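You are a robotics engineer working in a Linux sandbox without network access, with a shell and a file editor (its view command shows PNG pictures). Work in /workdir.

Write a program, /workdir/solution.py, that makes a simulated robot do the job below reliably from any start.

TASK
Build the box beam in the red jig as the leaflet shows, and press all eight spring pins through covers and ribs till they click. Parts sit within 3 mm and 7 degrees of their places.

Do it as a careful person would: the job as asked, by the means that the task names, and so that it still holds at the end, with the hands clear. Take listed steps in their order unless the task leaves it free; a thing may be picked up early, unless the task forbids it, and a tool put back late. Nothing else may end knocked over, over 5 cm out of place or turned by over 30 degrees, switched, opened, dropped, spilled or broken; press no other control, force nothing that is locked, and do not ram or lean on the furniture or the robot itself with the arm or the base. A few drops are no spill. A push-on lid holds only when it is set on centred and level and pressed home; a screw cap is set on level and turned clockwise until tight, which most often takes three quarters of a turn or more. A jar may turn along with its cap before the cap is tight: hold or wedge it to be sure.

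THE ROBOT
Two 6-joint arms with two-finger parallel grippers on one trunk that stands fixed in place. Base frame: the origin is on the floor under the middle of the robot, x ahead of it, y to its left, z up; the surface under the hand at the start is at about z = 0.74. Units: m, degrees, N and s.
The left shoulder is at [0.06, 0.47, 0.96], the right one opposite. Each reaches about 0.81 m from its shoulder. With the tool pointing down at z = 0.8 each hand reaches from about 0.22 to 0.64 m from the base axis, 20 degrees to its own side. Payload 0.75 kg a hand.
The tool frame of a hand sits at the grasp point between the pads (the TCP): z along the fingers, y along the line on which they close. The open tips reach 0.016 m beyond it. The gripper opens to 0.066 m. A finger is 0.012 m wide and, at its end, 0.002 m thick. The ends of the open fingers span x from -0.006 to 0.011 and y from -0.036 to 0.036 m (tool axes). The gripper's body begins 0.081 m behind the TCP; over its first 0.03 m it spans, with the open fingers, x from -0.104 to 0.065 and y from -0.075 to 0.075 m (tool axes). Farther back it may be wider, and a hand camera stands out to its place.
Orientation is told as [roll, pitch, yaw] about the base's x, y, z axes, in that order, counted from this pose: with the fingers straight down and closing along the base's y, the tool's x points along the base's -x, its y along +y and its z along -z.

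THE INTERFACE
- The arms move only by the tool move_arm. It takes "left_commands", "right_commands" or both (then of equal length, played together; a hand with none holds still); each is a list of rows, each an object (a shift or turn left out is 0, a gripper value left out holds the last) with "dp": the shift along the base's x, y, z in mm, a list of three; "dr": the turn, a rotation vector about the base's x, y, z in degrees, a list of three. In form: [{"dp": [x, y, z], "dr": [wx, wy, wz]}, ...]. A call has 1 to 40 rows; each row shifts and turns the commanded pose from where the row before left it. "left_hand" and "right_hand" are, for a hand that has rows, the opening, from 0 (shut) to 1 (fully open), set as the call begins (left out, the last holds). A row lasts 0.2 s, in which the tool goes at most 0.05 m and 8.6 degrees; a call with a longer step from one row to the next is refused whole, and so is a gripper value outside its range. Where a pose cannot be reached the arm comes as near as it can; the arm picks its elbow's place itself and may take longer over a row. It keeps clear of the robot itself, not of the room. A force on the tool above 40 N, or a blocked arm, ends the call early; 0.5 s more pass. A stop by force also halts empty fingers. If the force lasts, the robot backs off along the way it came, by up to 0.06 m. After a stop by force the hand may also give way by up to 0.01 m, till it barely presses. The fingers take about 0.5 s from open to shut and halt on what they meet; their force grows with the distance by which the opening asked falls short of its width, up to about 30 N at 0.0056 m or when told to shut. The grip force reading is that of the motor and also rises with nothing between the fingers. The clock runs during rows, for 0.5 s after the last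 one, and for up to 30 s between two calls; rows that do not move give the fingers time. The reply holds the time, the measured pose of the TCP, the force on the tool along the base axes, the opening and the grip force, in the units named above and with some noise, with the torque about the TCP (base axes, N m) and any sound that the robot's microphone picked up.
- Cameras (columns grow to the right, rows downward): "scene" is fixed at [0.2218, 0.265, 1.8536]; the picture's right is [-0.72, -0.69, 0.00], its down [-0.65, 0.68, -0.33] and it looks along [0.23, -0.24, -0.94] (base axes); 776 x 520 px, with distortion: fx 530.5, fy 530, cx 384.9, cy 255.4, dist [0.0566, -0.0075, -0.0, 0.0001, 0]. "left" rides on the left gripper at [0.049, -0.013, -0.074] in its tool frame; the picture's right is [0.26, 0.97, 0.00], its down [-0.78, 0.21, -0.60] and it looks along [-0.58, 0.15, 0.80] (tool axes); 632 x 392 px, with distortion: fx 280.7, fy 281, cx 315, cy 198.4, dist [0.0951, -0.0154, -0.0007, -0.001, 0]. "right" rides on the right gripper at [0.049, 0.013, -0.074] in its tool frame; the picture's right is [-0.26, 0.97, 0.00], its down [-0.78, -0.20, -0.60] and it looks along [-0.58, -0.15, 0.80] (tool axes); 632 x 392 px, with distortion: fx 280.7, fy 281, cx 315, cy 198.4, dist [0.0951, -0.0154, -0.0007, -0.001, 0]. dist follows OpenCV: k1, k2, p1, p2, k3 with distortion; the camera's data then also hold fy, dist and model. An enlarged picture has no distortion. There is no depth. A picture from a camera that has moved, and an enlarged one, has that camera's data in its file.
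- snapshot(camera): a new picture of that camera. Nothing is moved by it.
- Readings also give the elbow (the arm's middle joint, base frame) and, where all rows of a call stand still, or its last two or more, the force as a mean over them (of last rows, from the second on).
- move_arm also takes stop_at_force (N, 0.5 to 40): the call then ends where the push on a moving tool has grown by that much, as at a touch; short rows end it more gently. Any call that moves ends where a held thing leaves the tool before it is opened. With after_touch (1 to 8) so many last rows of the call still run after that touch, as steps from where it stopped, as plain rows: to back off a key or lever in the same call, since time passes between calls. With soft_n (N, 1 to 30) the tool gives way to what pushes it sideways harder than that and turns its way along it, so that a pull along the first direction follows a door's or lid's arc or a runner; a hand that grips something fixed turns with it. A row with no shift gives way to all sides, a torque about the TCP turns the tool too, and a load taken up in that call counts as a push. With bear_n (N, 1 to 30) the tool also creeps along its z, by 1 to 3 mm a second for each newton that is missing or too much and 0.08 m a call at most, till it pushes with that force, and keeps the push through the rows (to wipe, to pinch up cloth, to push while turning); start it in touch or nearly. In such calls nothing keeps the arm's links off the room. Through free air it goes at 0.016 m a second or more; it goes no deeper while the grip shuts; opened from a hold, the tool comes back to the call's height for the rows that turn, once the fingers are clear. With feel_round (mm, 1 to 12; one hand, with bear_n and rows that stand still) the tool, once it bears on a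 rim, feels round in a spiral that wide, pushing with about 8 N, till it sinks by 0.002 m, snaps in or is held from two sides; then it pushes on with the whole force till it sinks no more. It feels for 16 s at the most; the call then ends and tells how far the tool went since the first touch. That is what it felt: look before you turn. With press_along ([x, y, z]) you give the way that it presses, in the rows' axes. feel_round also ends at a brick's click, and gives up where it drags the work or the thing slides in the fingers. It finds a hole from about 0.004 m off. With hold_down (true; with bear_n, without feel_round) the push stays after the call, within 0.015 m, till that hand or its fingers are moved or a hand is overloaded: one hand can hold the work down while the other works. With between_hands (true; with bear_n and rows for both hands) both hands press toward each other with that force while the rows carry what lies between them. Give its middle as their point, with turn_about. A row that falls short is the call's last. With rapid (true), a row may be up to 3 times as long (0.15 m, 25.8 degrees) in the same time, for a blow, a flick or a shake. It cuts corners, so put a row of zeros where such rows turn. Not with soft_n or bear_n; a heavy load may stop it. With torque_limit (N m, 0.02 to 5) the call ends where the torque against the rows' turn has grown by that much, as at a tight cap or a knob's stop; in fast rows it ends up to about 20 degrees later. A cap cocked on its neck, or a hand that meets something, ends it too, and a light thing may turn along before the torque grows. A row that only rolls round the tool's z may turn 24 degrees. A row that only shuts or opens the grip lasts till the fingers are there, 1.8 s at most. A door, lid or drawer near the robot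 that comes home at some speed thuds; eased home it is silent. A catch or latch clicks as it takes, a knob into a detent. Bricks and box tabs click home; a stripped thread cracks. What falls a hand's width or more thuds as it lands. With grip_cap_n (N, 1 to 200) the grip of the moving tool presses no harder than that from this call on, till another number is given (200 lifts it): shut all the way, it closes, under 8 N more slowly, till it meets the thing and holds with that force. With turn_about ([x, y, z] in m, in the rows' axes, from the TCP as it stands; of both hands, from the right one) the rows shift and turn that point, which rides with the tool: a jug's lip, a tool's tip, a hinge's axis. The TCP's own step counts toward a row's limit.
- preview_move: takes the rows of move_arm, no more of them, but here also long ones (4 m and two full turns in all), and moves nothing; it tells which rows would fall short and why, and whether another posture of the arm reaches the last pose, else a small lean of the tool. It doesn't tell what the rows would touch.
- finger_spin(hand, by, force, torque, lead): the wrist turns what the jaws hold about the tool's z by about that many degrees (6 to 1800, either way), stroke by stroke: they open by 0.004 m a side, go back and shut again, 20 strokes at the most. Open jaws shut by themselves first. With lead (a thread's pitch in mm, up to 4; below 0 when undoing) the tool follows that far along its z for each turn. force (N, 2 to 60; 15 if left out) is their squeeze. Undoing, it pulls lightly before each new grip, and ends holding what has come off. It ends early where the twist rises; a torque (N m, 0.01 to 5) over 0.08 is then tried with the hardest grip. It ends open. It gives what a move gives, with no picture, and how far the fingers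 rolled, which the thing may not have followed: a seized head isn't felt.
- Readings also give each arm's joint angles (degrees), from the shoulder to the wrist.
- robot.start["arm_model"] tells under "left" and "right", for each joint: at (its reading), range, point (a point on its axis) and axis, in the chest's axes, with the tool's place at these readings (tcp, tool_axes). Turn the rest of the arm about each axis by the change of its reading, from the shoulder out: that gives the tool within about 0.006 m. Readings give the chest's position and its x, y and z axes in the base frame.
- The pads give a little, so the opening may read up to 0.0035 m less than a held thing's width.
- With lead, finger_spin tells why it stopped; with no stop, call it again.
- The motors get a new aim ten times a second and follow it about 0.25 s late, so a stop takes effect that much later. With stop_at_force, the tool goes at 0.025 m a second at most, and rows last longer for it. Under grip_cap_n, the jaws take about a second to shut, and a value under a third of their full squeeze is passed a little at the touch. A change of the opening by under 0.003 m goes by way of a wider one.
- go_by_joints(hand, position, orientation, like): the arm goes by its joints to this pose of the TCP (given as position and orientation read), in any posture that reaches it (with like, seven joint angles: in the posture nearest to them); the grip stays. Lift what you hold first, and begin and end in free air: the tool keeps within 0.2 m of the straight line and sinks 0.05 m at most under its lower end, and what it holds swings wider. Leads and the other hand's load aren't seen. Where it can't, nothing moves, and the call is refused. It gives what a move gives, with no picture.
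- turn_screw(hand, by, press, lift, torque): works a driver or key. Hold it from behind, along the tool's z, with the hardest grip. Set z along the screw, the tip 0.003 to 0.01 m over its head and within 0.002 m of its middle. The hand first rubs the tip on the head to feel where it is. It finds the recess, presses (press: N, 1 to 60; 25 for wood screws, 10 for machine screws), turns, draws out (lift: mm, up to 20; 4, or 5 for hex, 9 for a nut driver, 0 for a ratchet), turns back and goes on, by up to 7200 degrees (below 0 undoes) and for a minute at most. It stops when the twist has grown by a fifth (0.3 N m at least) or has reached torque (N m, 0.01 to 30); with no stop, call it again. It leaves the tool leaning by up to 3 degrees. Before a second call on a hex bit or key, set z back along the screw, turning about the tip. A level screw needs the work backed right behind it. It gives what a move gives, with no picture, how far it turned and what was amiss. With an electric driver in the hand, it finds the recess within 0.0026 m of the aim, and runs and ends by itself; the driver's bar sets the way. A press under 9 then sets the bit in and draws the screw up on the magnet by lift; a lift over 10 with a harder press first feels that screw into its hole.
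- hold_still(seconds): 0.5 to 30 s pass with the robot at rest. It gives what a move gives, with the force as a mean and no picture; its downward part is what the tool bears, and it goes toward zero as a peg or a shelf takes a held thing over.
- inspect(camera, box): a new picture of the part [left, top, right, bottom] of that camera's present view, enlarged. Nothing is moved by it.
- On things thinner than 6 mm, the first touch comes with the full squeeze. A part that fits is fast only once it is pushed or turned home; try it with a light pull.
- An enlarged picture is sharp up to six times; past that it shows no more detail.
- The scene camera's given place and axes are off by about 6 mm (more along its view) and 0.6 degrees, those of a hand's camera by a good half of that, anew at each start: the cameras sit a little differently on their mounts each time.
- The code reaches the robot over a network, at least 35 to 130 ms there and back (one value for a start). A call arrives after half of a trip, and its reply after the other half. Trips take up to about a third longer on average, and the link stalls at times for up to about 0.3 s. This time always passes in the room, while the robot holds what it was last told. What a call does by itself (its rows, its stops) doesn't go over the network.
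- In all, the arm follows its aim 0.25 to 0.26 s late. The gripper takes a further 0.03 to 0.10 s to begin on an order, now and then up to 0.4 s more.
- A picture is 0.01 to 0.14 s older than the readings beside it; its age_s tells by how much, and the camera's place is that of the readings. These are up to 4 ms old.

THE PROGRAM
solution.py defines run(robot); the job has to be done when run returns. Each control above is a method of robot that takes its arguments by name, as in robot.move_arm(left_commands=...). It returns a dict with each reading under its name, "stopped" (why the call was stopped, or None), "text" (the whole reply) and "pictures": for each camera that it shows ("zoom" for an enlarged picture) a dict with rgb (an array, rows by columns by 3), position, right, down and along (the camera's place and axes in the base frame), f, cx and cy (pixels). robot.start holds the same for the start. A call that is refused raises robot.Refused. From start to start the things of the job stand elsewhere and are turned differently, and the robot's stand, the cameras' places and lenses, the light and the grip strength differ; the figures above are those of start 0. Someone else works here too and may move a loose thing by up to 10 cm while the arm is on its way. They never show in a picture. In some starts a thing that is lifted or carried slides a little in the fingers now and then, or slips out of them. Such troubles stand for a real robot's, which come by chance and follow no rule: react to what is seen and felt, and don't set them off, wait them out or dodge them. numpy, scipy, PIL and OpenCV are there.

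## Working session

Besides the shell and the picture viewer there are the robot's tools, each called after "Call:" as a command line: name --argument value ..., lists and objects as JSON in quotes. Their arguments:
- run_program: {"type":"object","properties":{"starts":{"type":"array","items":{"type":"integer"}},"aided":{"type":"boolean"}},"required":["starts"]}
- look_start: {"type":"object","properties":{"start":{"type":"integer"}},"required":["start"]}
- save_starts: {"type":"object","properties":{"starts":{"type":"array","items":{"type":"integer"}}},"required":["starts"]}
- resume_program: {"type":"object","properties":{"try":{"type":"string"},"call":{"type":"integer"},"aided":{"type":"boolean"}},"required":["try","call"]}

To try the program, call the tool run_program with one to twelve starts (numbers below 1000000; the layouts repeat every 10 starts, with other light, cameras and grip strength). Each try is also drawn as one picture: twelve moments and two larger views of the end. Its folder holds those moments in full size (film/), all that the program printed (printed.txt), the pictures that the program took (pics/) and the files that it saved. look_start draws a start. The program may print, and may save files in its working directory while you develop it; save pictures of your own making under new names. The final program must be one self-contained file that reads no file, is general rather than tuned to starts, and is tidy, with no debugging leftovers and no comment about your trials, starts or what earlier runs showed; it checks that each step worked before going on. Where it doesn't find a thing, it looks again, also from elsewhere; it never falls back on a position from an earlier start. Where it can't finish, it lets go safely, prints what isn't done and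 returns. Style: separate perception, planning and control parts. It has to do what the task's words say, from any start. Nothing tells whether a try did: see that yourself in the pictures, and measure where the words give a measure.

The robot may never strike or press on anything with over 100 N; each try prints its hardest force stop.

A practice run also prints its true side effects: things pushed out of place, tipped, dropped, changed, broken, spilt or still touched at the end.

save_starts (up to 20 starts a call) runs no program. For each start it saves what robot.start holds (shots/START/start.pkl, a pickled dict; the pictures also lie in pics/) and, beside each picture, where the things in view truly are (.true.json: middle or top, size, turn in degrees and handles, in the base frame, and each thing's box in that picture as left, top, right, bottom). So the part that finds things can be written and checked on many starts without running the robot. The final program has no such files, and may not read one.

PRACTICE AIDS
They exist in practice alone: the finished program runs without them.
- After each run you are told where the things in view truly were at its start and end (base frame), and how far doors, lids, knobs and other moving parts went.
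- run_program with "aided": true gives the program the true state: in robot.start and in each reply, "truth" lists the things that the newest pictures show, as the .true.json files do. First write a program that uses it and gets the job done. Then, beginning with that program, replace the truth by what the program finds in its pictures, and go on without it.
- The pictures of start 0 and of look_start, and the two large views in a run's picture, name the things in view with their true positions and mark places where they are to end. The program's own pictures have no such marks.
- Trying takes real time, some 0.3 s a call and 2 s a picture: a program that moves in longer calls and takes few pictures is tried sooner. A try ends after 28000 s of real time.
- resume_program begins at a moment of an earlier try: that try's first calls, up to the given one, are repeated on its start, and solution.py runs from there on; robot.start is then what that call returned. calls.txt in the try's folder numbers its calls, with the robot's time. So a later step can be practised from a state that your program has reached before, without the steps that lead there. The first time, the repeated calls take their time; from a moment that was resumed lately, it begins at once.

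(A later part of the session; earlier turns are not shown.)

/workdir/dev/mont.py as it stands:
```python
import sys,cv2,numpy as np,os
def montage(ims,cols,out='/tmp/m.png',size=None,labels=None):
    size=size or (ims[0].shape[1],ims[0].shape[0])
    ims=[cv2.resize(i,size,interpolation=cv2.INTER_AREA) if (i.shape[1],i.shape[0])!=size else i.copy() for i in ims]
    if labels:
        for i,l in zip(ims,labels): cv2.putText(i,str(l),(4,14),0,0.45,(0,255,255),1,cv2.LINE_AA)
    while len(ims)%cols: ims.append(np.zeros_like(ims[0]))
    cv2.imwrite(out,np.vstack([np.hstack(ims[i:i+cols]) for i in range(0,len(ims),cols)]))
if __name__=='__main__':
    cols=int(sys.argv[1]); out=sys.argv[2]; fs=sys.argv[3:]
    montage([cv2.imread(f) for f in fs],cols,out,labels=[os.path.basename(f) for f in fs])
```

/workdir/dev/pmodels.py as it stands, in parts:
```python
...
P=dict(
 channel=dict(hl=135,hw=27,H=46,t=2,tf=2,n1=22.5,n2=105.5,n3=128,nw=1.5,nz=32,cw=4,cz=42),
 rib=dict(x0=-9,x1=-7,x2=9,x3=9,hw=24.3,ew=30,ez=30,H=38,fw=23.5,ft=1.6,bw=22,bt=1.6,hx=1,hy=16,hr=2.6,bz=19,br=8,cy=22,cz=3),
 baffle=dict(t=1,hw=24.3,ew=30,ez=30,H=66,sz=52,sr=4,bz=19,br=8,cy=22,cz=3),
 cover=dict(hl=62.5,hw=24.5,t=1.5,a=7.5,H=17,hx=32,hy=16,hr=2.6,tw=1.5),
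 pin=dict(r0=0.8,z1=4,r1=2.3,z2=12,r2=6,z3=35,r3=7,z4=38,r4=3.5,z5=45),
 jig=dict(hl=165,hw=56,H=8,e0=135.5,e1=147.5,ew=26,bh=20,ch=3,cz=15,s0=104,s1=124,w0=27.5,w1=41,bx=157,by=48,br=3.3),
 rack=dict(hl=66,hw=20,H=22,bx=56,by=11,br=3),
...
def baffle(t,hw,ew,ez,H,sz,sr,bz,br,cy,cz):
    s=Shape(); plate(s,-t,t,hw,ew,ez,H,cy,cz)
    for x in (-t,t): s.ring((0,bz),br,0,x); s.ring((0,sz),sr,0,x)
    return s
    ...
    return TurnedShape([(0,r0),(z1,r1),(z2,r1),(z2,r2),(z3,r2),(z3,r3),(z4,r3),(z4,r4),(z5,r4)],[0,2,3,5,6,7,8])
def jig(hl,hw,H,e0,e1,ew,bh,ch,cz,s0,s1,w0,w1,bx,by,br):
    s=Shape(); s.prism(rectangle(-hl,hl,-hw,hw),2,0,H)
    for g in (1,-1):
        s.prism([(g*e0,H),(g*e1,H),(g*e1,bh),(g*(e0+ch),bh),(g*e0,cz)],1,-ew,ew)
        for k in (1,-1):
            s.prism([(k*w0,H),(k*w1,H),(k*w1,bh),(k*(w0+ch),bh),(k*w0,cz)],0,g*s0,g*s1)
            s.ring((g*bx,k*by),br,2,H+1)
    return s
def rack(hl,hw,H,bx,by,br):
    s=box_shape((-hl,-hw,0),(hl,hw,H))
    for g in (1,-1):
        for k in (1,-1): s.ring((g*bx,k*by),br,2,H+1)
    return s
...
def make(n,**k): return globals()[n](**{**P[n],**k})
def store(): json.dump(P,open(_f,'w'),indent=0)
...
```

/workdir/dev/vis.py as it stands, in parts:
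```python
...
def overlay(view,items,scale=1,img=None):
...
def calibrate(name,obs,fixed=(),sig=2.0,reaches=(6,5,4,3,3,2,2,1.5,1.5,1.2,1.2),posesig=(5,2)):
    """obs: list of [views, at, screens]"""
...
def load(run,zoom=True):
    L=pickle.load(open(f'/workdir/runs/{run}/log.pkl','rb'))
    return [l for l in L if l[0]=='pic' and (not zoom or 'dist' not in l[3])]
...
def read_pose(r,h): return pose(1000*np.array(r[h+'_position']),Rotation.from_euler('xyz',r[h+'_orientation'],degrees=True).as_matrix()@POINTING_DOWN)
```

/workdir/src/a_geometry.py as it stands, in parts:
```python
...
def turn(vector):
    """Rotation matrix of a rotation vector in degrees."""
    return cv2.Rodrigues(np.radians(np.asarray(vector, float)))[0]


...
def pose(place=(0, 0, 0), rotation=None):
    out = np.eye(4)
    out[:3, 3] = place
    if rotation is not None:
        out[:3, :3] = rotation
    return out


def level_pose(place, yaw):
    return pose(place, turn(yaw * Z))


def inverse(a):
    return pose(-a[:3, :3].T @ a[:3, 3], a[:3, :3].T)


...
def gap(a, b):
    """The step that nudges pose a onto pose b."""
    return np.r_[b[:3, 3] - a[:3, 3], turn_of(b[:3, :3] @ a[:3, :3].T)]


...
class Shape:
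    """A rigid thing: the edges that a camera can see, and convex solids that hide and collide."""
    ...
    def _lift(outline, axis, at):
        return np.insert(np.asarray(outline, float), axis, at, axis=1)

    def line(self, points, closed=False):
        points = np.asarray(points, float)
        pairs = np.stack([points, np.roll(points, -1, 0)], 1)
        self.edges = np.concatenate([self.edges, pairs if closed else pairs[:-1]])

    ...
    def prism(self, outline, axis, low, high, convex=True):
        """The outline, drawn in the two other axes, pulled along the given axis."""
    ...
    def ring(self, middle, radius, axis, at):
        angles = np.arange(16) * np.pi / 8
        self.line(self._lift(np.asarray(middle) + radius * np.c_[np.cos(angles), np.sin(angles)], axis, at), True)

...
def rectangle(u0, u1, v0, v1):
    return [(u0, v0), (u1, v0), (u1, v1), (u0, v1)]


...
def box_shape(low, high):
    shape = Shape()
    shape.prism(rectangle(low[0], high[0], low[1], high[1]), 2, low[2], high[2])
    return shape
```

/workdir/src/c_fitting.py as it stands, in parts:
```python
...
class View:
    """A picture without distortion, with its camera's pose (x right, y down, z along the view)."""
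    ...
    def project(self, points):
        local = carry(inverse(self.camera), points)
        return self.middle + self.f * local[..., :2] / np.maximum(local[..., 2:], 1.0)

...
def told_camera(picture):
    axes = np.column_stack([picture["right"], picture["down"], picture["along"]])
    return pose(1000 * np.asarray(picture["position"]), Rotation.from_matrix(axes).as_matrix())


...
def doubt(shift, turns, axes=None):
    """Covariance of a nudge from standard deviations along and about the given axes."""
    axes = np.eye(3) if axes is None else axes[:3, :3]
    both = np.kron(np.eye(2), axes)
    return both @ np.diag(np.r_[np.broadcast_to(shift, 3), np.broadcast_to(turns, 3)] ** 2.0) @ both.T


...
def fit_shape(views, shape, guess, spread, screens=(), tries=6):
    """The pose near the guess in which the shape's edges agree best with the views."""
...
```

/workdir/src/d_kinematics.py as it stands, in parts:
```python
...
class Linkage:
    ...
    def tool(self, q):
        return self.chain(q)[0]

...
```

View /tmp/m.png

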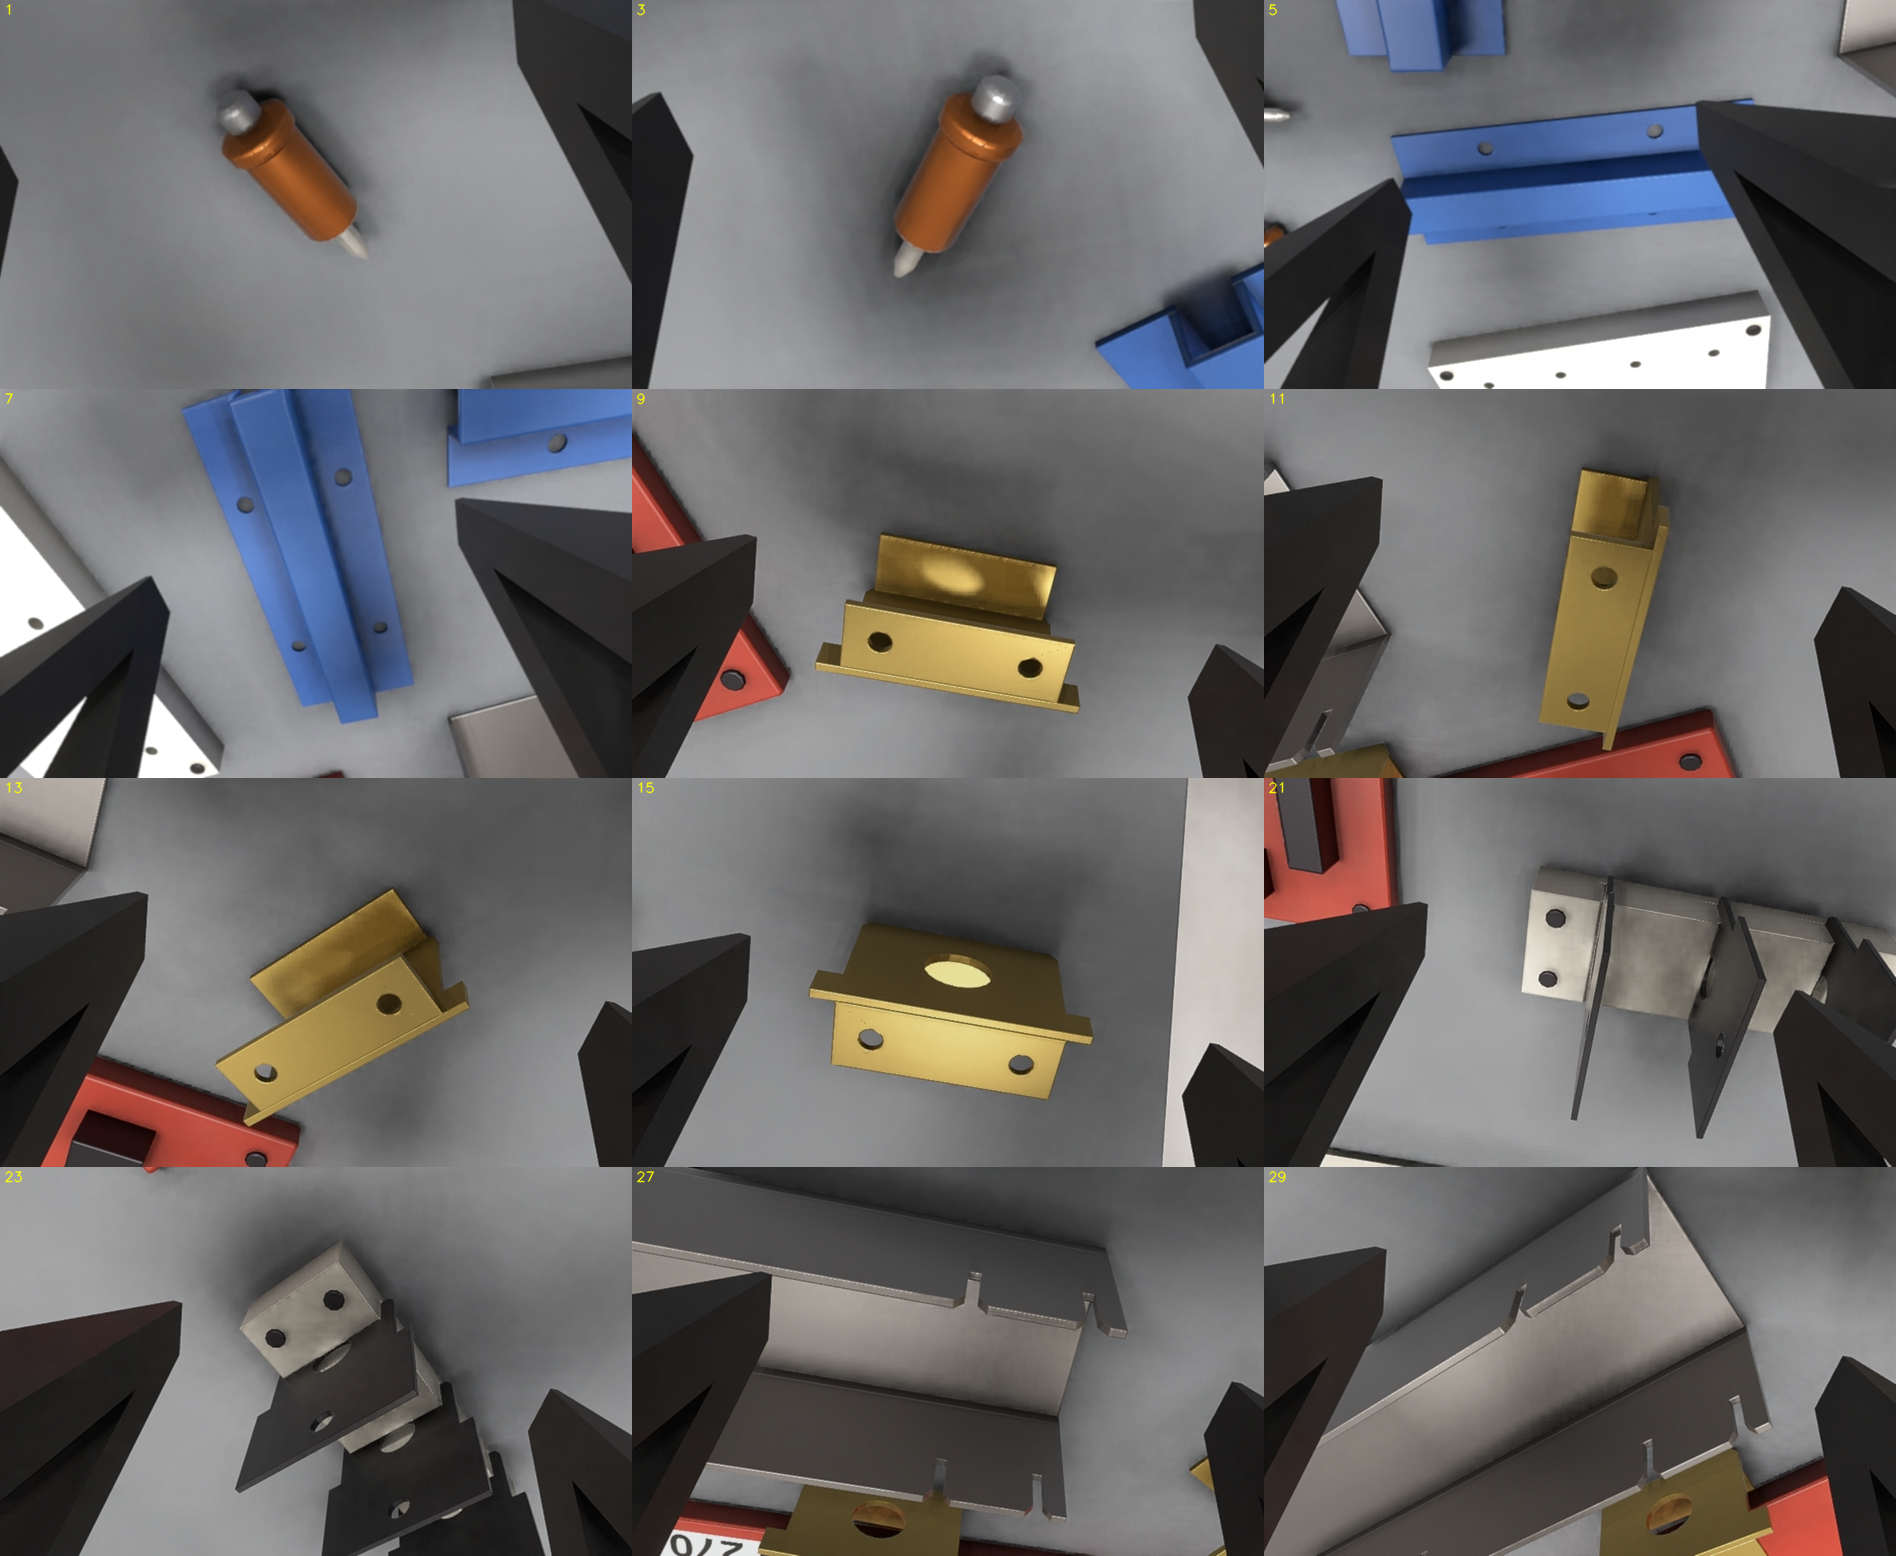

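View /tmp/leaf.png

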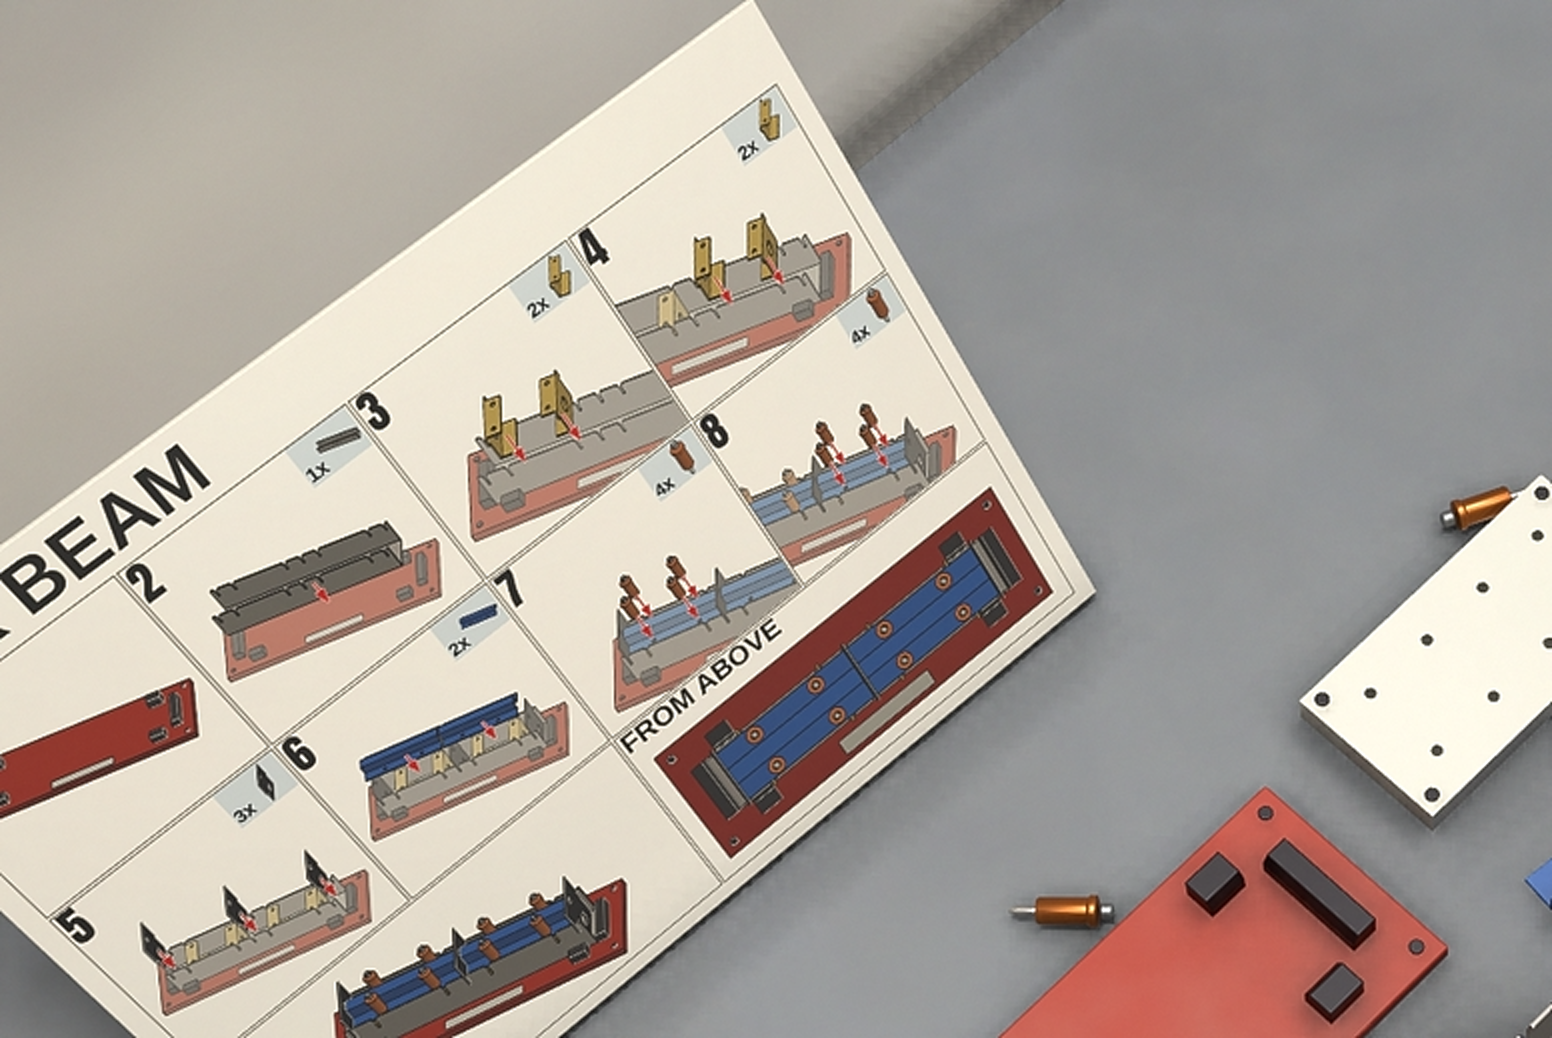

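```bash
cd /workdir && cat > /tmp/cal.py <<'E'
import sys,json; sys.path[:0]=['/workdir/dev']
from vis import *
pm.P['channel'].update(n1=25,n2=103,n3=128,nw=1.3,nz=31.5,cw=3.5,cz=42.5)
pm.P['rib'].update(x1=-7,hw=24.5,fw=24.5,ft=2,bw=22.7,bt=2,hy=16.5,bz=18,br=8,cy=22.5,cz=2,ez=30)
pm.P['baffle'].update(hw=24.5,cy=22.5,cz=2,sz=55,bz=18)
pm.P['cover'].update(t=2,tw=2,a=7.3,hx=30,hy=16.5,hr=2.9)
pm.P['pin'].update(r0=.55,z1=3.9,r1=2.1,z2=12.7,r2=6,z3=35.4,z4=38.4)
pm.P['jig'].update(hw=55,H=10,e1=148.3,ew=27.2,s0=105,s1=125,w1=43.3,bh=22,ch=3.2,cz=17,bx=155,by=45,br=3.5)
pm.P['fingers'].update(xa=7.5,xb=-2.48,th=1.5,g0=-.09,ia=3.67,oa=20.63,xi=18,xo=18.49,xm=-18.97,im=4.51)
pm.store()
L=load('004_start0',False)
T=json.load(open('shots/0/pics/000_scene.true.json'))['things']
def dark_screen(v):
    pass
names={'pin':('pin','spring pin'),'cover':('cover','hat cover'),'rib':('rib','flanged rib'),'baffle':('baffle','baffle plate'),'chan':('channel','notched channel')}
def tpose(t):
    c=1000*np.array(t['centre'])
    if t['name']=='spring pin':
        R=turn(t['yaw']*Z)@turn(t['tilt']*X); return pose(c-22.5*R[:,2],R)
    return level_pose([c[0],c[1],1000*t['foot_top_z'][0]],t['yaw'])
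# fingers in camera
F={}
for side in('left','right'):
    ls=[l for l in L if l[1]==side and 'dist' in l[3]][:4]
    vs=[]
    for l in ls:
        v=View(l[3]); v.camera=inverse(read_pose(l[5],side))@v.camera; vs.append(v)
    f=fit_shape(vs,pm.make('fingers',w=66),np.eye(4),doubt(5,0.4)); F[side]=f.at; print(side,f.support,gap(np.eye(4),f.at))
obs={}
for i,l in enumerate(L):
    if l[2] not in names or 'dist' in l[3]: continue
    n,tn=names[l[2]]
    v=View(l[3]); tool=read_pose(l[5],l[1]); v.screens=[(pm.make('fingers',w=66),tool@F[l[1]])]
    c=[t for t in T if t['name']==tn]
    c.sort(key=lambda t:np.linalg.norm(v.project(1000*np.array(t['centre']))-v.size/2))
    g=tpose(c[0]); scr=[]
    if n=='baffle':
        continue
    f=fit_shape([v],pm.make(n),g,doubt(10,4),tries=10)
    print(i,n,round(f.support,2),gap(g,f.at))
    obs.setdefault(n,[]).append([[v],f.at,scr])
pickle.dump(F,open('/tmp/F.pkl','wb'))
ims=[]
for n,fx in (('rib',('x0','x2','ew','H')),('cover',('hl','H')),('pin',('z5',)),('channel',('hl','hw','H'))):
    calibrate(n,obs[n],fx,sig=0.7,reaches=(3,3,2,2,1.5,1.5,1.2,1.2))
    for o in obs[n][:3]: ims.append(overlay(o[0][0],[(pm.make(n),o[1])]))
montage(ims,3)
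E
python3 /tmp/cal.py
```

```text
Traceback (most recent call last):
  File "/tmp/cal.py", line 27, in <module>
    v=View(l[3]); v.camera=inverse(read_pose(l[5],side))@v.camera; vs.append(v)
                                             ~^^^
IndexError: tuple index out of range
```

View /tmp/m.png

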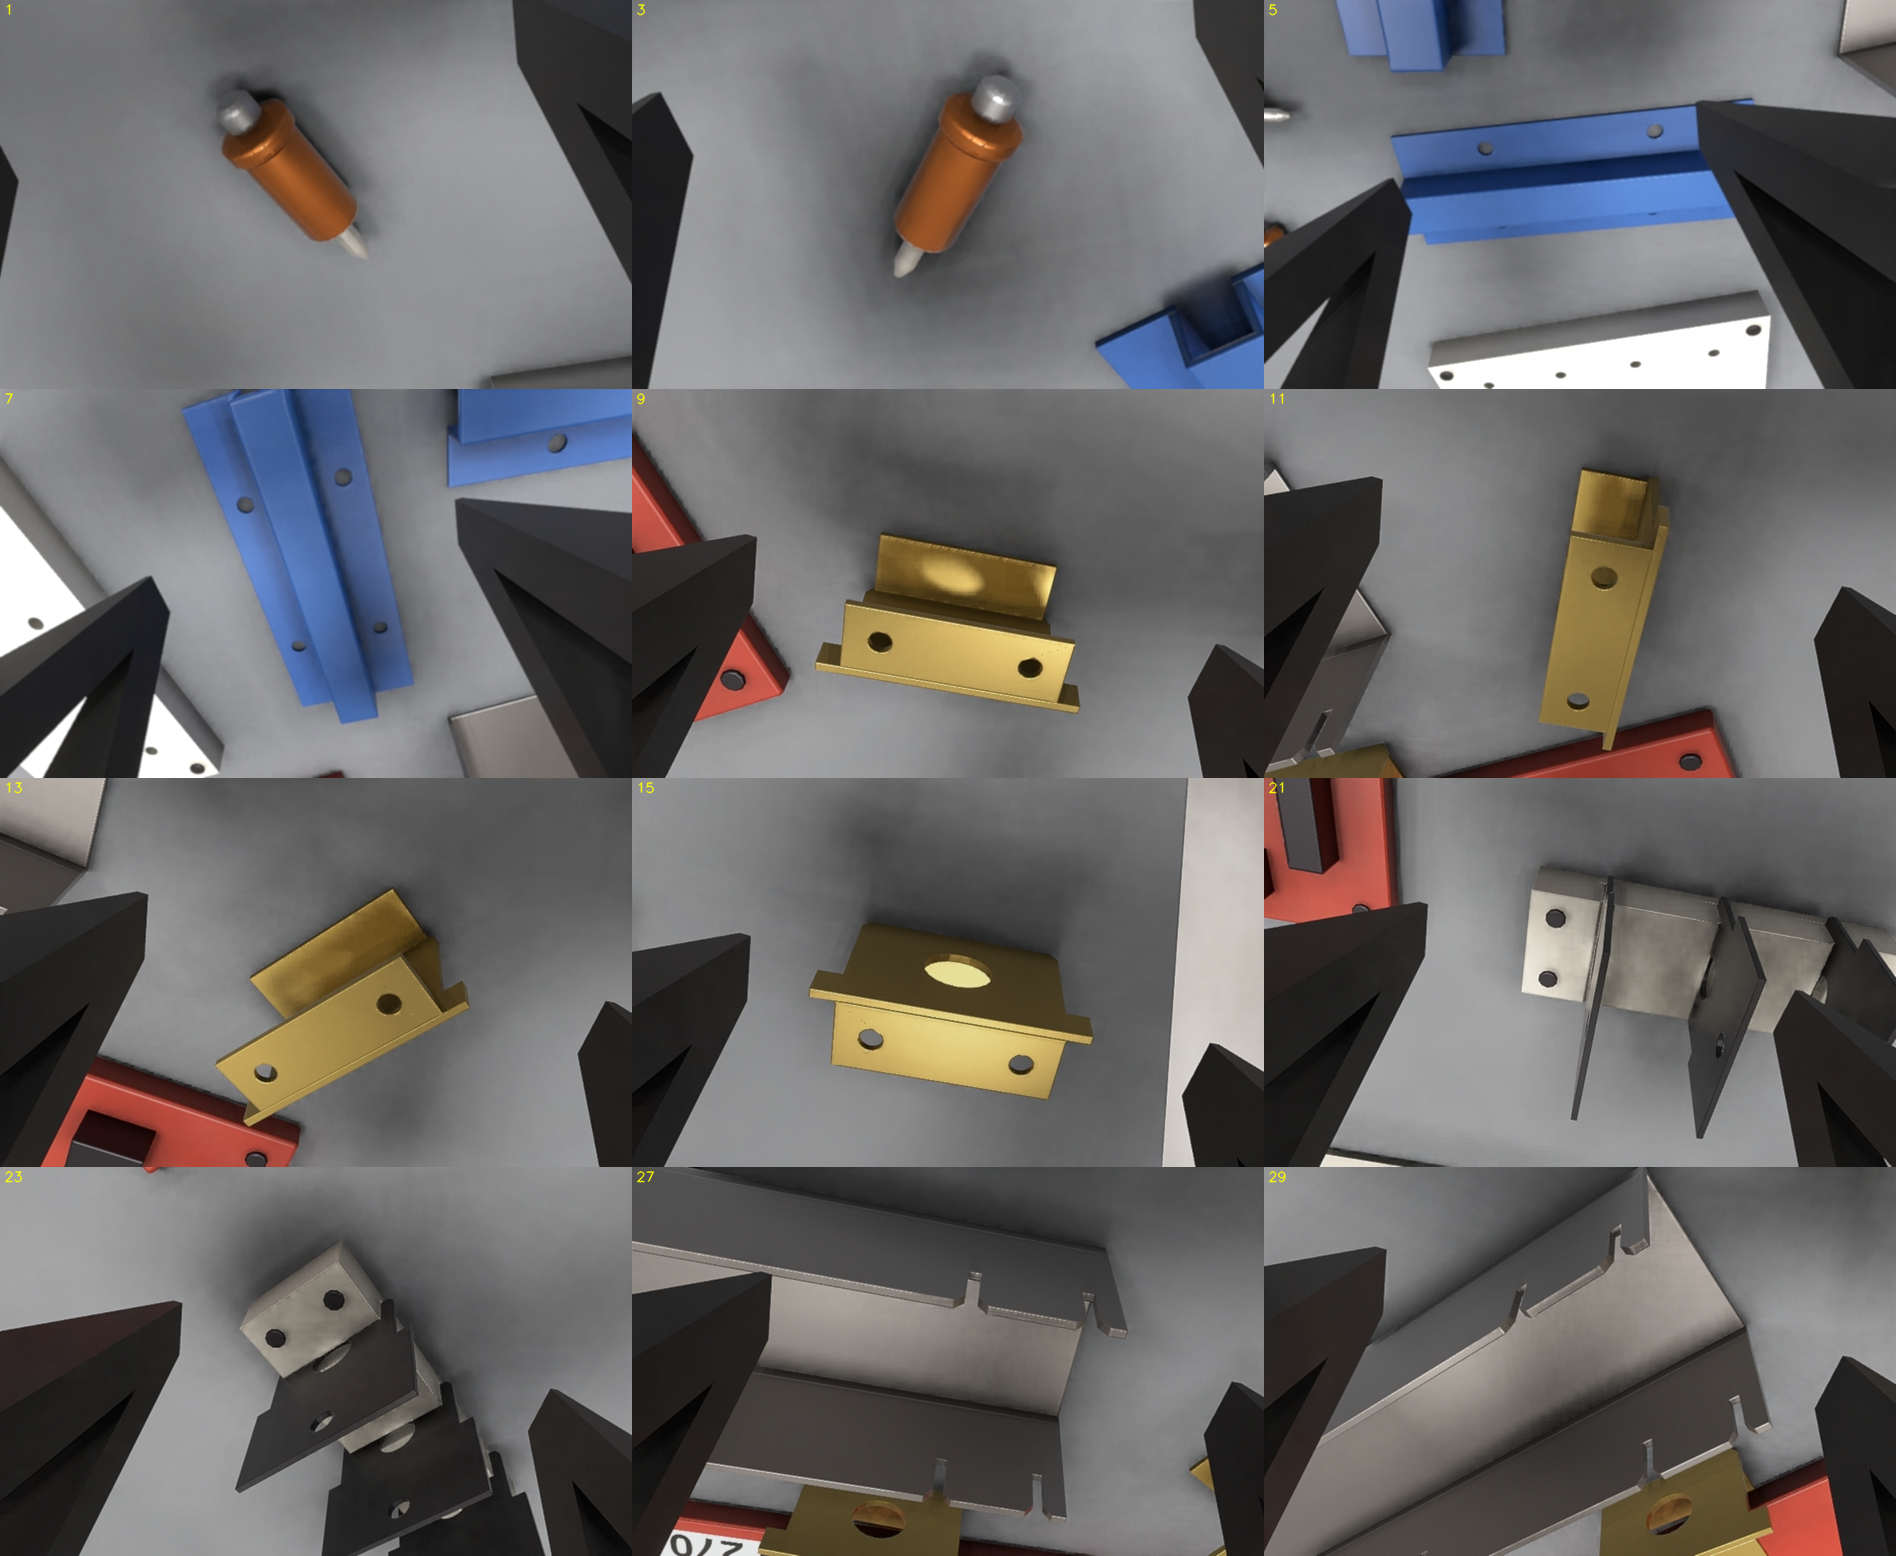

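```bash
cd /workdir && python3 - <<'E'
s=open('/tmp/cal.py').read()
s=s.replace("# fingers in camera","S=pickle.load(open('shots/0/start.pkl','rb'))\nMNT={h:inverse(read_pose(S,h))@told_camera(S['pictures'][h]) for h in('left','right')}")
s=s.replace("v.camera=inverse(read_pose(l[5],side))@v.camera","v.camera=MNT[side]")
s=s.replace("tool=read_pose(l[5],l[1])","tool=v.camera@inverse(MNT[l[1]])")
open('/tmp/cal.py','w').write(s)
E
python3 /tmp/cal.py
```

```text
Traceback (most recent call last):
  File "/tmp/cal.py", line 2, in <module>
    from vis import *
  File "/workdir/dev/vis.py", line 5, in <module>
    import pmodels as pm
  File "/workdir/dev/pmodels.py", line 72, in <module>
    for k,v in json.load(open(_f)).items(): P[k].update({a:b for a,b in v.items() if a in P[k]})
                                            ~^^^
KeyError: 'fingers'
```

```bash
cd /workdir && sed -i "s/for k,v in json.load(open(_f)).items(): P\[k\].update({a:b for a,b in v.items() if a in P\[k\]})/for k,v in json.load(open(_f)).items():\n        if k in P: P[k].update({a:b for a,b in v.items() if a in P[k]})/" dev/pmodels.py && python3 /tmp/cal.py
```

```text
left 0.8026266970404439 [-3.16  0.87 -1.72 -0.2  -0.05 -0.2 ]
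right 0.7964274485394107 [-0.86 -0.54  3.1   0.17  0.04 -0.27]
1 pin 0.58 [ 1.29 -3.48 -6.34 -0.32  0.15 -1.18]
3 pin 0.53 [ 2.12  0.5  -4.34  0.32 -0.87 -1.5 ]
5 cover 0.71 [ 0.62 -4.57 -7.34  0.66  0.51 -1.55]
7 cover 0.62 [-0.31  1.22 -3.47  1.04  0.96 -1.38]
9 rib 0.74 [-0.71  8.88  1.59  0.93  0.49  4.18]
11 rib 0.71 [ 4.27  3.89 -0.22  1.24  0.49  4.06]
13 rib 0.73 [3.38 7.63 0.71 0.93 0.36 3.99]
15 rib 0.77 [-1.12  8.61  1.17  0.72  0.35  4.1 ]
17 rib 0.73 [5.05 3.91 0.55 0.18 0.71 3.87]
19 rib 0.76 [3.29 8.29 1.06 0.76 0.28 3.94]
27 channel 0.68 [13.14  7.7  -2.27  1.36  0.29  4.12]
29 channel 0.67 [13.14  3.3  -2.61  1.21  0.42  3.97]
31 channel 0.65 [10.1   1.21 -2.04  1.32  0.63  3.98]
33 channel 0.67 [4.75 8.18 0.15 1.3  0.1  4.23]
35 channel 0.66 [ 4.85 14.11  0.46  1.4  -0.14  4.35]
rib x1=-6.91(0.03) x3=8.97(0.08) hw=24.66(0.07) ez=29.65(0.15) fw=24.58(0.05) ft=2.16(0.09) bw=22.53(0.07) bt=1.47(0.13) hx=1.01(0.05) hy=16.53(0.05) hr=2.61(0.03) bz=17.97(0.16) br=8.15(0.11) cy=22.50(0.48) cz=2.48(0.43)
support [0.78 0.69 0.73 0.83 0.76 0.78]
cover hw=24.46(0.09) t=2.30(0.17) a=7.49(0.05) hx=30.17(0.14) hy=16.54(0.14) hr=2.84(0.10) tw=1.81(0.63)
support [0.76 0.61]
pin r0=0.73(0.29) z1=3.75(0.52) r1=2.13(0.10) z2=12.75(0.33) r2=6.03(0.08) z3=35.37(0.16) r3=7.00(0.12) z4=38.49(0.13) r4=3.56(0.08)
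support [0.58 0.54]
channel t=2.03(0.03) tf=1.78(0.10) n1=25.16(0.05) n2=103.09(0.08) n3=128.18(0.07) nw=1.39(0.03) nz=30.77(0.13) cw=3.40(0.06) cz=42.90(0.17)
support [0.69 0.69 0.63 0.7  0.67]
```

```bash
cd /workdir && cat > /tmp/cal2.py <<'E'
import sys,json; sys.path[:0]=['/workdir/dev']
from vis import *
pm.P['channel'].update(n1=25,n2=103,n3=128,nw=1.4,nz=31,cw=3.4,cz=43,t=2,tf=2)
pm.P['rib'].update(x1=-7,x3=9,hw=24.6,fw=24.55,ft=2,bw=22.5,bt=1.6,hx=1,hy=16.5,hr=2.6,bz=18,br=8.1,cy=22.5,cz=2.5,ez=29.6)
pm.P['cover'].update(t=2,tw=2,a=7.5,hx=30,hy=16.5,hr=2.85,hw=24.5)
pm.P['pin'].update(r0=.7,z1=3.8,r1=2.1,z2=12.8,r2=6,z3=35.4,z4=38.5,r3=7,r4=3.5)
pm.store()
obs=[]
for run,J in (('006_start5',(505,55)),('006_start12',(500,-30)),('006_start9',(550,20))):
    S=pickle.load(open(f'runs/{run}/start.pkl','rb'))
    L=load(run,False)
    for side in('left','right'):
        M=inverse(read_pose(S,side))@told_camera(S['pictures'][side])
        ls=[l for l in L if l[1]==side and l[2]=='cal']
        vs=[View(l[3],M) for l in ls[:3]]
        f=fit_shape(vs,pm.make('fingers',w=66),np.eye(4),doubt(5,0.4)); F=f.at
        print(run,side,f.support,gap(np.eye(4),f.at),[('dist' in l[3],round(l[3]['f'])) for l in ls[:4]])
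        for l in ls[::2]:
            v=View(l[3]); v.screens=[(pm.make('fingers',w=66),v.camera@inverse(M)@F)]
            g=level_pose([*J,740],90)
            f=fit_shape([v],pm.make('jig'),g,doubt(14,3),tries=10)
            if f.support>0.5: obs.append([[v],f.at,[]])
            print('  %.2f'%f.support,end='')
        print()
calibrate('jig',obs,('hl',),sig=0.7,reaches=(3,2,2,1.5,1.5,1.2,1.2))
montage([overlay(o[0][0],[(pm.make('jig'),o[1])]) for o in obs[::len(obs)//6][:6]],3)
pickle.dump(pm.P['jig'],open('/tmp/jig.pkl','wb'))
E
python3 /tmp/cal2.py
```

```text
006_start5 left 0.8073493613539006 [ 1.55 -3.73  4.73  0.21  0.38 -0.12] [(False, 483), (False, 491), (False, 491), (False, 486)]
  0.70  0.77  0.80  0.76  0.74  0.72  0.75  0.82  0.78  0.76  0.64
006_start5 right 0.7958557262850432 [ 7.78 -1.41 -7.17  0.21  0.47  0.22] [(False, 486), (False, 482), (False, 487), (False, 483)]
  0.82  0.76  0.79  0.76  0.82  0.73  0.82  0.77  0.80  0.78  0.79
006_start12 left 0.8298642524748046 [ 7.08 -0.86 -0.99  0.04  0.4   0.12] [(False, 488), (False, 489), (False, 491), (False, 492)]
  0.75  0.76  0.77  0.67  0.78  0.74  0.80  0.74  0.73  0.77  0.75
006_start12 right 0.8024640987009827 [ 3.56 -0.22 -3.16  0.17  0.3  -0.08] [(False, 483), (False, 489), (False, 493), (False, 487)]
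  0.72  0.79  0.77  0.76  0.75  0.77  0.68  0.79  0.75  0.76  0.78
006_start9 left 0.7224502153985868 [-6.46  0.78  5.91 -0.18 -0.03  0.07] [(False, 488), (False, 489), (False, 487), (False, 493)]
  0.62  0.59  0.76  0.81  0.80  0.78  0.73  0.70  0.69  0.72  0.68
006_start9 right 0.7825043416829937 [-3.41 -0.08  1.11  0.13  0.07  0.2 ] [(False, 484), (False, 485), (False, 487), (False, 492)]
  0.67  0.70  0.79  0.73  0.77  0.77  0.76  0.75  0.77  0.80  0.73
jig hw=54.79(0.05) H=9.01(0.05) e0=135.94(0.04) e1=149.20(0.03) ew=26.96(0.04) bh=21.92(0.07) ch=2.81(0.03) cz=17.01(0.08) s0=105.38(0.06) s1=125.16(0.05) w0=27.66(0.03) w1=43.07(0.05) bx=155.31(0.04) by=45.04(0.06) br=3.52(0.03)
support [0.79 0.77 0.82 0.76 0.8  0.82 0.81 0.82 0.77 0.8  0.74 0.81 0.78 0.8  0.81 0.79 0.74 0.8  0.79 0.83 0.79 0.85 0.79 0.78 0.82 0.72 0.8  0.8  0.83 0.77 0.78 0.8  0.76
 0.81 0.78 0.83 0.77 0.76 0.82 0.76 0.83 0.78 0.79 0.81 0.71 0.66 0.78 0.8  0.82 0.78 0.77 0.73 0.76 0.76 0.78 0.73 0.77 0.83 0.82 0.84 0.83 0.78 0.82 0.79 0.82 0.83]
```

View /tmp/m.png

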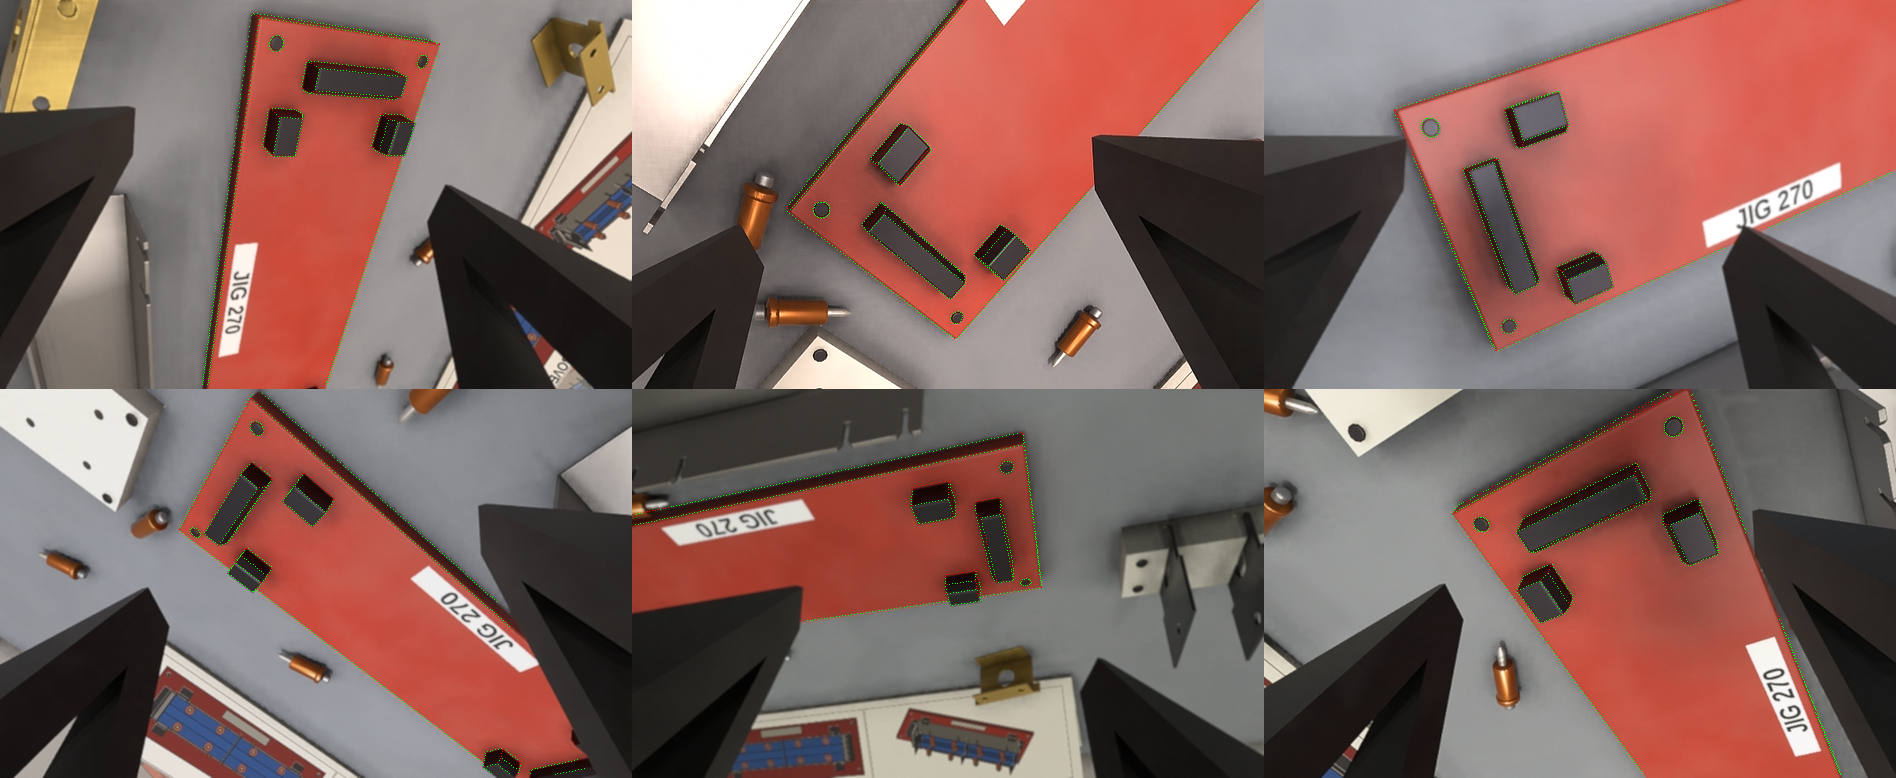

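```bash
cd /workdir && python3 - <<'E'
s=open('dev/pmodels.py').read()
a=s.index('def jig('); b=s.index('def rack(')
s=s[:a]+'''def jig(hl,hw,H,H0,e0,e1,ew,bh,ch,cz,s0,s1,w0,w1,bx,by,br,bz,lx,l0,l1):
    s=Shape(); s.prism(rectangle(-hl,hl,-hw,hw),2,H0,H)
    s.line(s._lift(rectangle(-lx,lx,l0,l1),2,10.1),True)
    for g in (1,-1):
        s.prism([(g*e0,10),(g*e1,10),(g*e1,bh),(g*(e0+ch),bh),(g*e0,cz)],1,-ew,ew)
        for k in (1,-1):
            s.prism([(k*w0,10),(k*w1,10),(k*w1,bh),(k*(w0+ch),bh),(k*w0,cz)],0,g*s0,g*s1)
            s.ring((g*bx,k*by),br,2,bz)
    return s
'''+s[b:]
s=s.replace("jig=dict(hl=165,","jig=dict(H0=0.5,bz=10.8,lx=45,l0=36,l1=50,hl=165,")
open('dev/pmodels.py','w').write(s)
s=open('/tmp/cal2.py').read()
s=s.replace("obs=[]","pm.P['jig'].update(hl=164.7,hw=54.7,H=9.6,e0=135.65,e1=148.9,ew=27,bh=22.5,ch=2.8,cz=17.5,s0=105.1,s1=124.9,w0=27.6,w1=43)\nobs=[]")
s=s.replace("calibrate('jig',obs,('hl',),sig=0.7,reaches=(3,2,2,1.5,1.5,1.2,1.2))","calibrate('jig',obs,[k for k in pm.P['jig'] if k[0]!='l'],sig=8,reaches=(14,12,8,5,3),posesig=(.01,.01))\ncalibrate('jig',obs,('bx',),sig=0.7,reaches=(3,2,2,1.5,1.5,1.2,1.2,1.2,1,1,1));pm.store()")
open('/tmp/cal2.py','w').write(s)
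E
python3 /tmp/cal2.py | grep -v "^ \|^006\|^support"
cat > /tmp/cal3.py <<'E'
import sys,json; sys.path[:0]=['/workdir/dev']
from vis import *
L=load('004_start0',False)
S=pickle.load(open('shots/0/start.pkl','rb')); F=pickle.load(open('/tmp/F.pkl','rb'))
MNT={h:inverse(read_pose(S,h))@told_camera(S['pictures'][h]) for h in('left','right')}
def rackb(t,hw,ew,ez,H,sz,sr,bz,br,cy,cz,rl,rw,rH,rx,ry,rr,r0):
    s=box_shape((-rl,-rw,r0),(rl,rw,rH))
    for g in (1,-1):
        for k in (1,-1): s.ring((g*rx,k*ry),rr,2,rH+.8)
    b=pm.baffle(t,hw,ew,ez,H,sz,sr,bz,br,cy,cz)
    for x in(-40,0,40):
        s.edges=np.concatenate([s.edges,b.edges+[x,0,6]]); s.solids+=[q+[x,0,6] for q in b.solids]
    return s
pm.rackb=rackb; pm.P['rackb']=dict(pm.P['baffle'],rl=66,rw=20,rH=22,rx=56,ry=10,rr=3.5,r0=0.5)
obs=[]
for i in range(20,26):
    l=L[i]; v=View(l[3]); v.screens=[(pm.make('fingers',w=66),v.camera@inverse(MNT['left'])@F['left'])]
    g=level_pose((595,390,740),90); f=fit_shape([v],pm.make('rackb'),g,doubt(10,3),tries=12); print(f.support,gap(g,f.at))
    obs.append([[v],f.at,[]])
calibrate('rackb',obs,('H','ew'),sig=2,reaches=(8,6,5,4,3,2,2,1.5,1.5,1.2,1.2))
montage([overlay(o[0][0],[(pm.make('rackb'),o[1])]) for o in obs],3)
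E
python3 /tmp/cal3.py
```

```text
jig lx=45.29(0.05) l0=35.68(0.03) l1=50.17(0.03)
jig H0=0.31(0.06) bz=10.23(0.08) lx=45.42(0.07) l0=35.71(0.04) l1=50.22(0.05) hl=164.69(0.05) hw=54.74(0.04) H=9.07(0.04) e0=135.61(0.04) e1=149.05(0.04) ew=26.95(0.04) bh=22.25(0.05) ch=2.85(0.03) cz=17.36(0.07) s0=105.13(0.05) s1=124.99(0.05) w0=27.55(0.03) w1=43.00(0.04) by=44.96(0.05) br=3.52(0.03)
0.5850318924155897 [-1.09  7.09  0.25  1.46  0.76  4.74]
0.6268797497762402 [-1.37  6.73  0.65  1.13  0.92  4.72]
0.6135470911924584 [-4.3  10.1   1.79  1.53  0.45  4.51]
0.6296618235559972 [-4.64 10.02  1.53  1.27  0.92  4.69]
0.678779605349765 [-9.07  9.13  2.12  1.58  0.49  4.68]
0.7058557049614698 [-9.38  8.86  2.25  1.39  0.65  4.78]
rackb t=0.90(0.02) hw=24.55(0.08) ez=29.43(0.20) sz=56.93(0.18) sr=3.33(0.13) bz=18.04(0.31) br=8.11(0.20) cy=22.71(0.61) cz=2.98(0.65) rl=65.16(0.10) rw=20.20(0.05) rH=21.25(0.21) rx=55.90(0.12) ry=12.02(0.09) rr=3.38(0.07) r0=1.13(0.35)
support [0.65 0.7  0.69 0.73 0.77 0.83]
```

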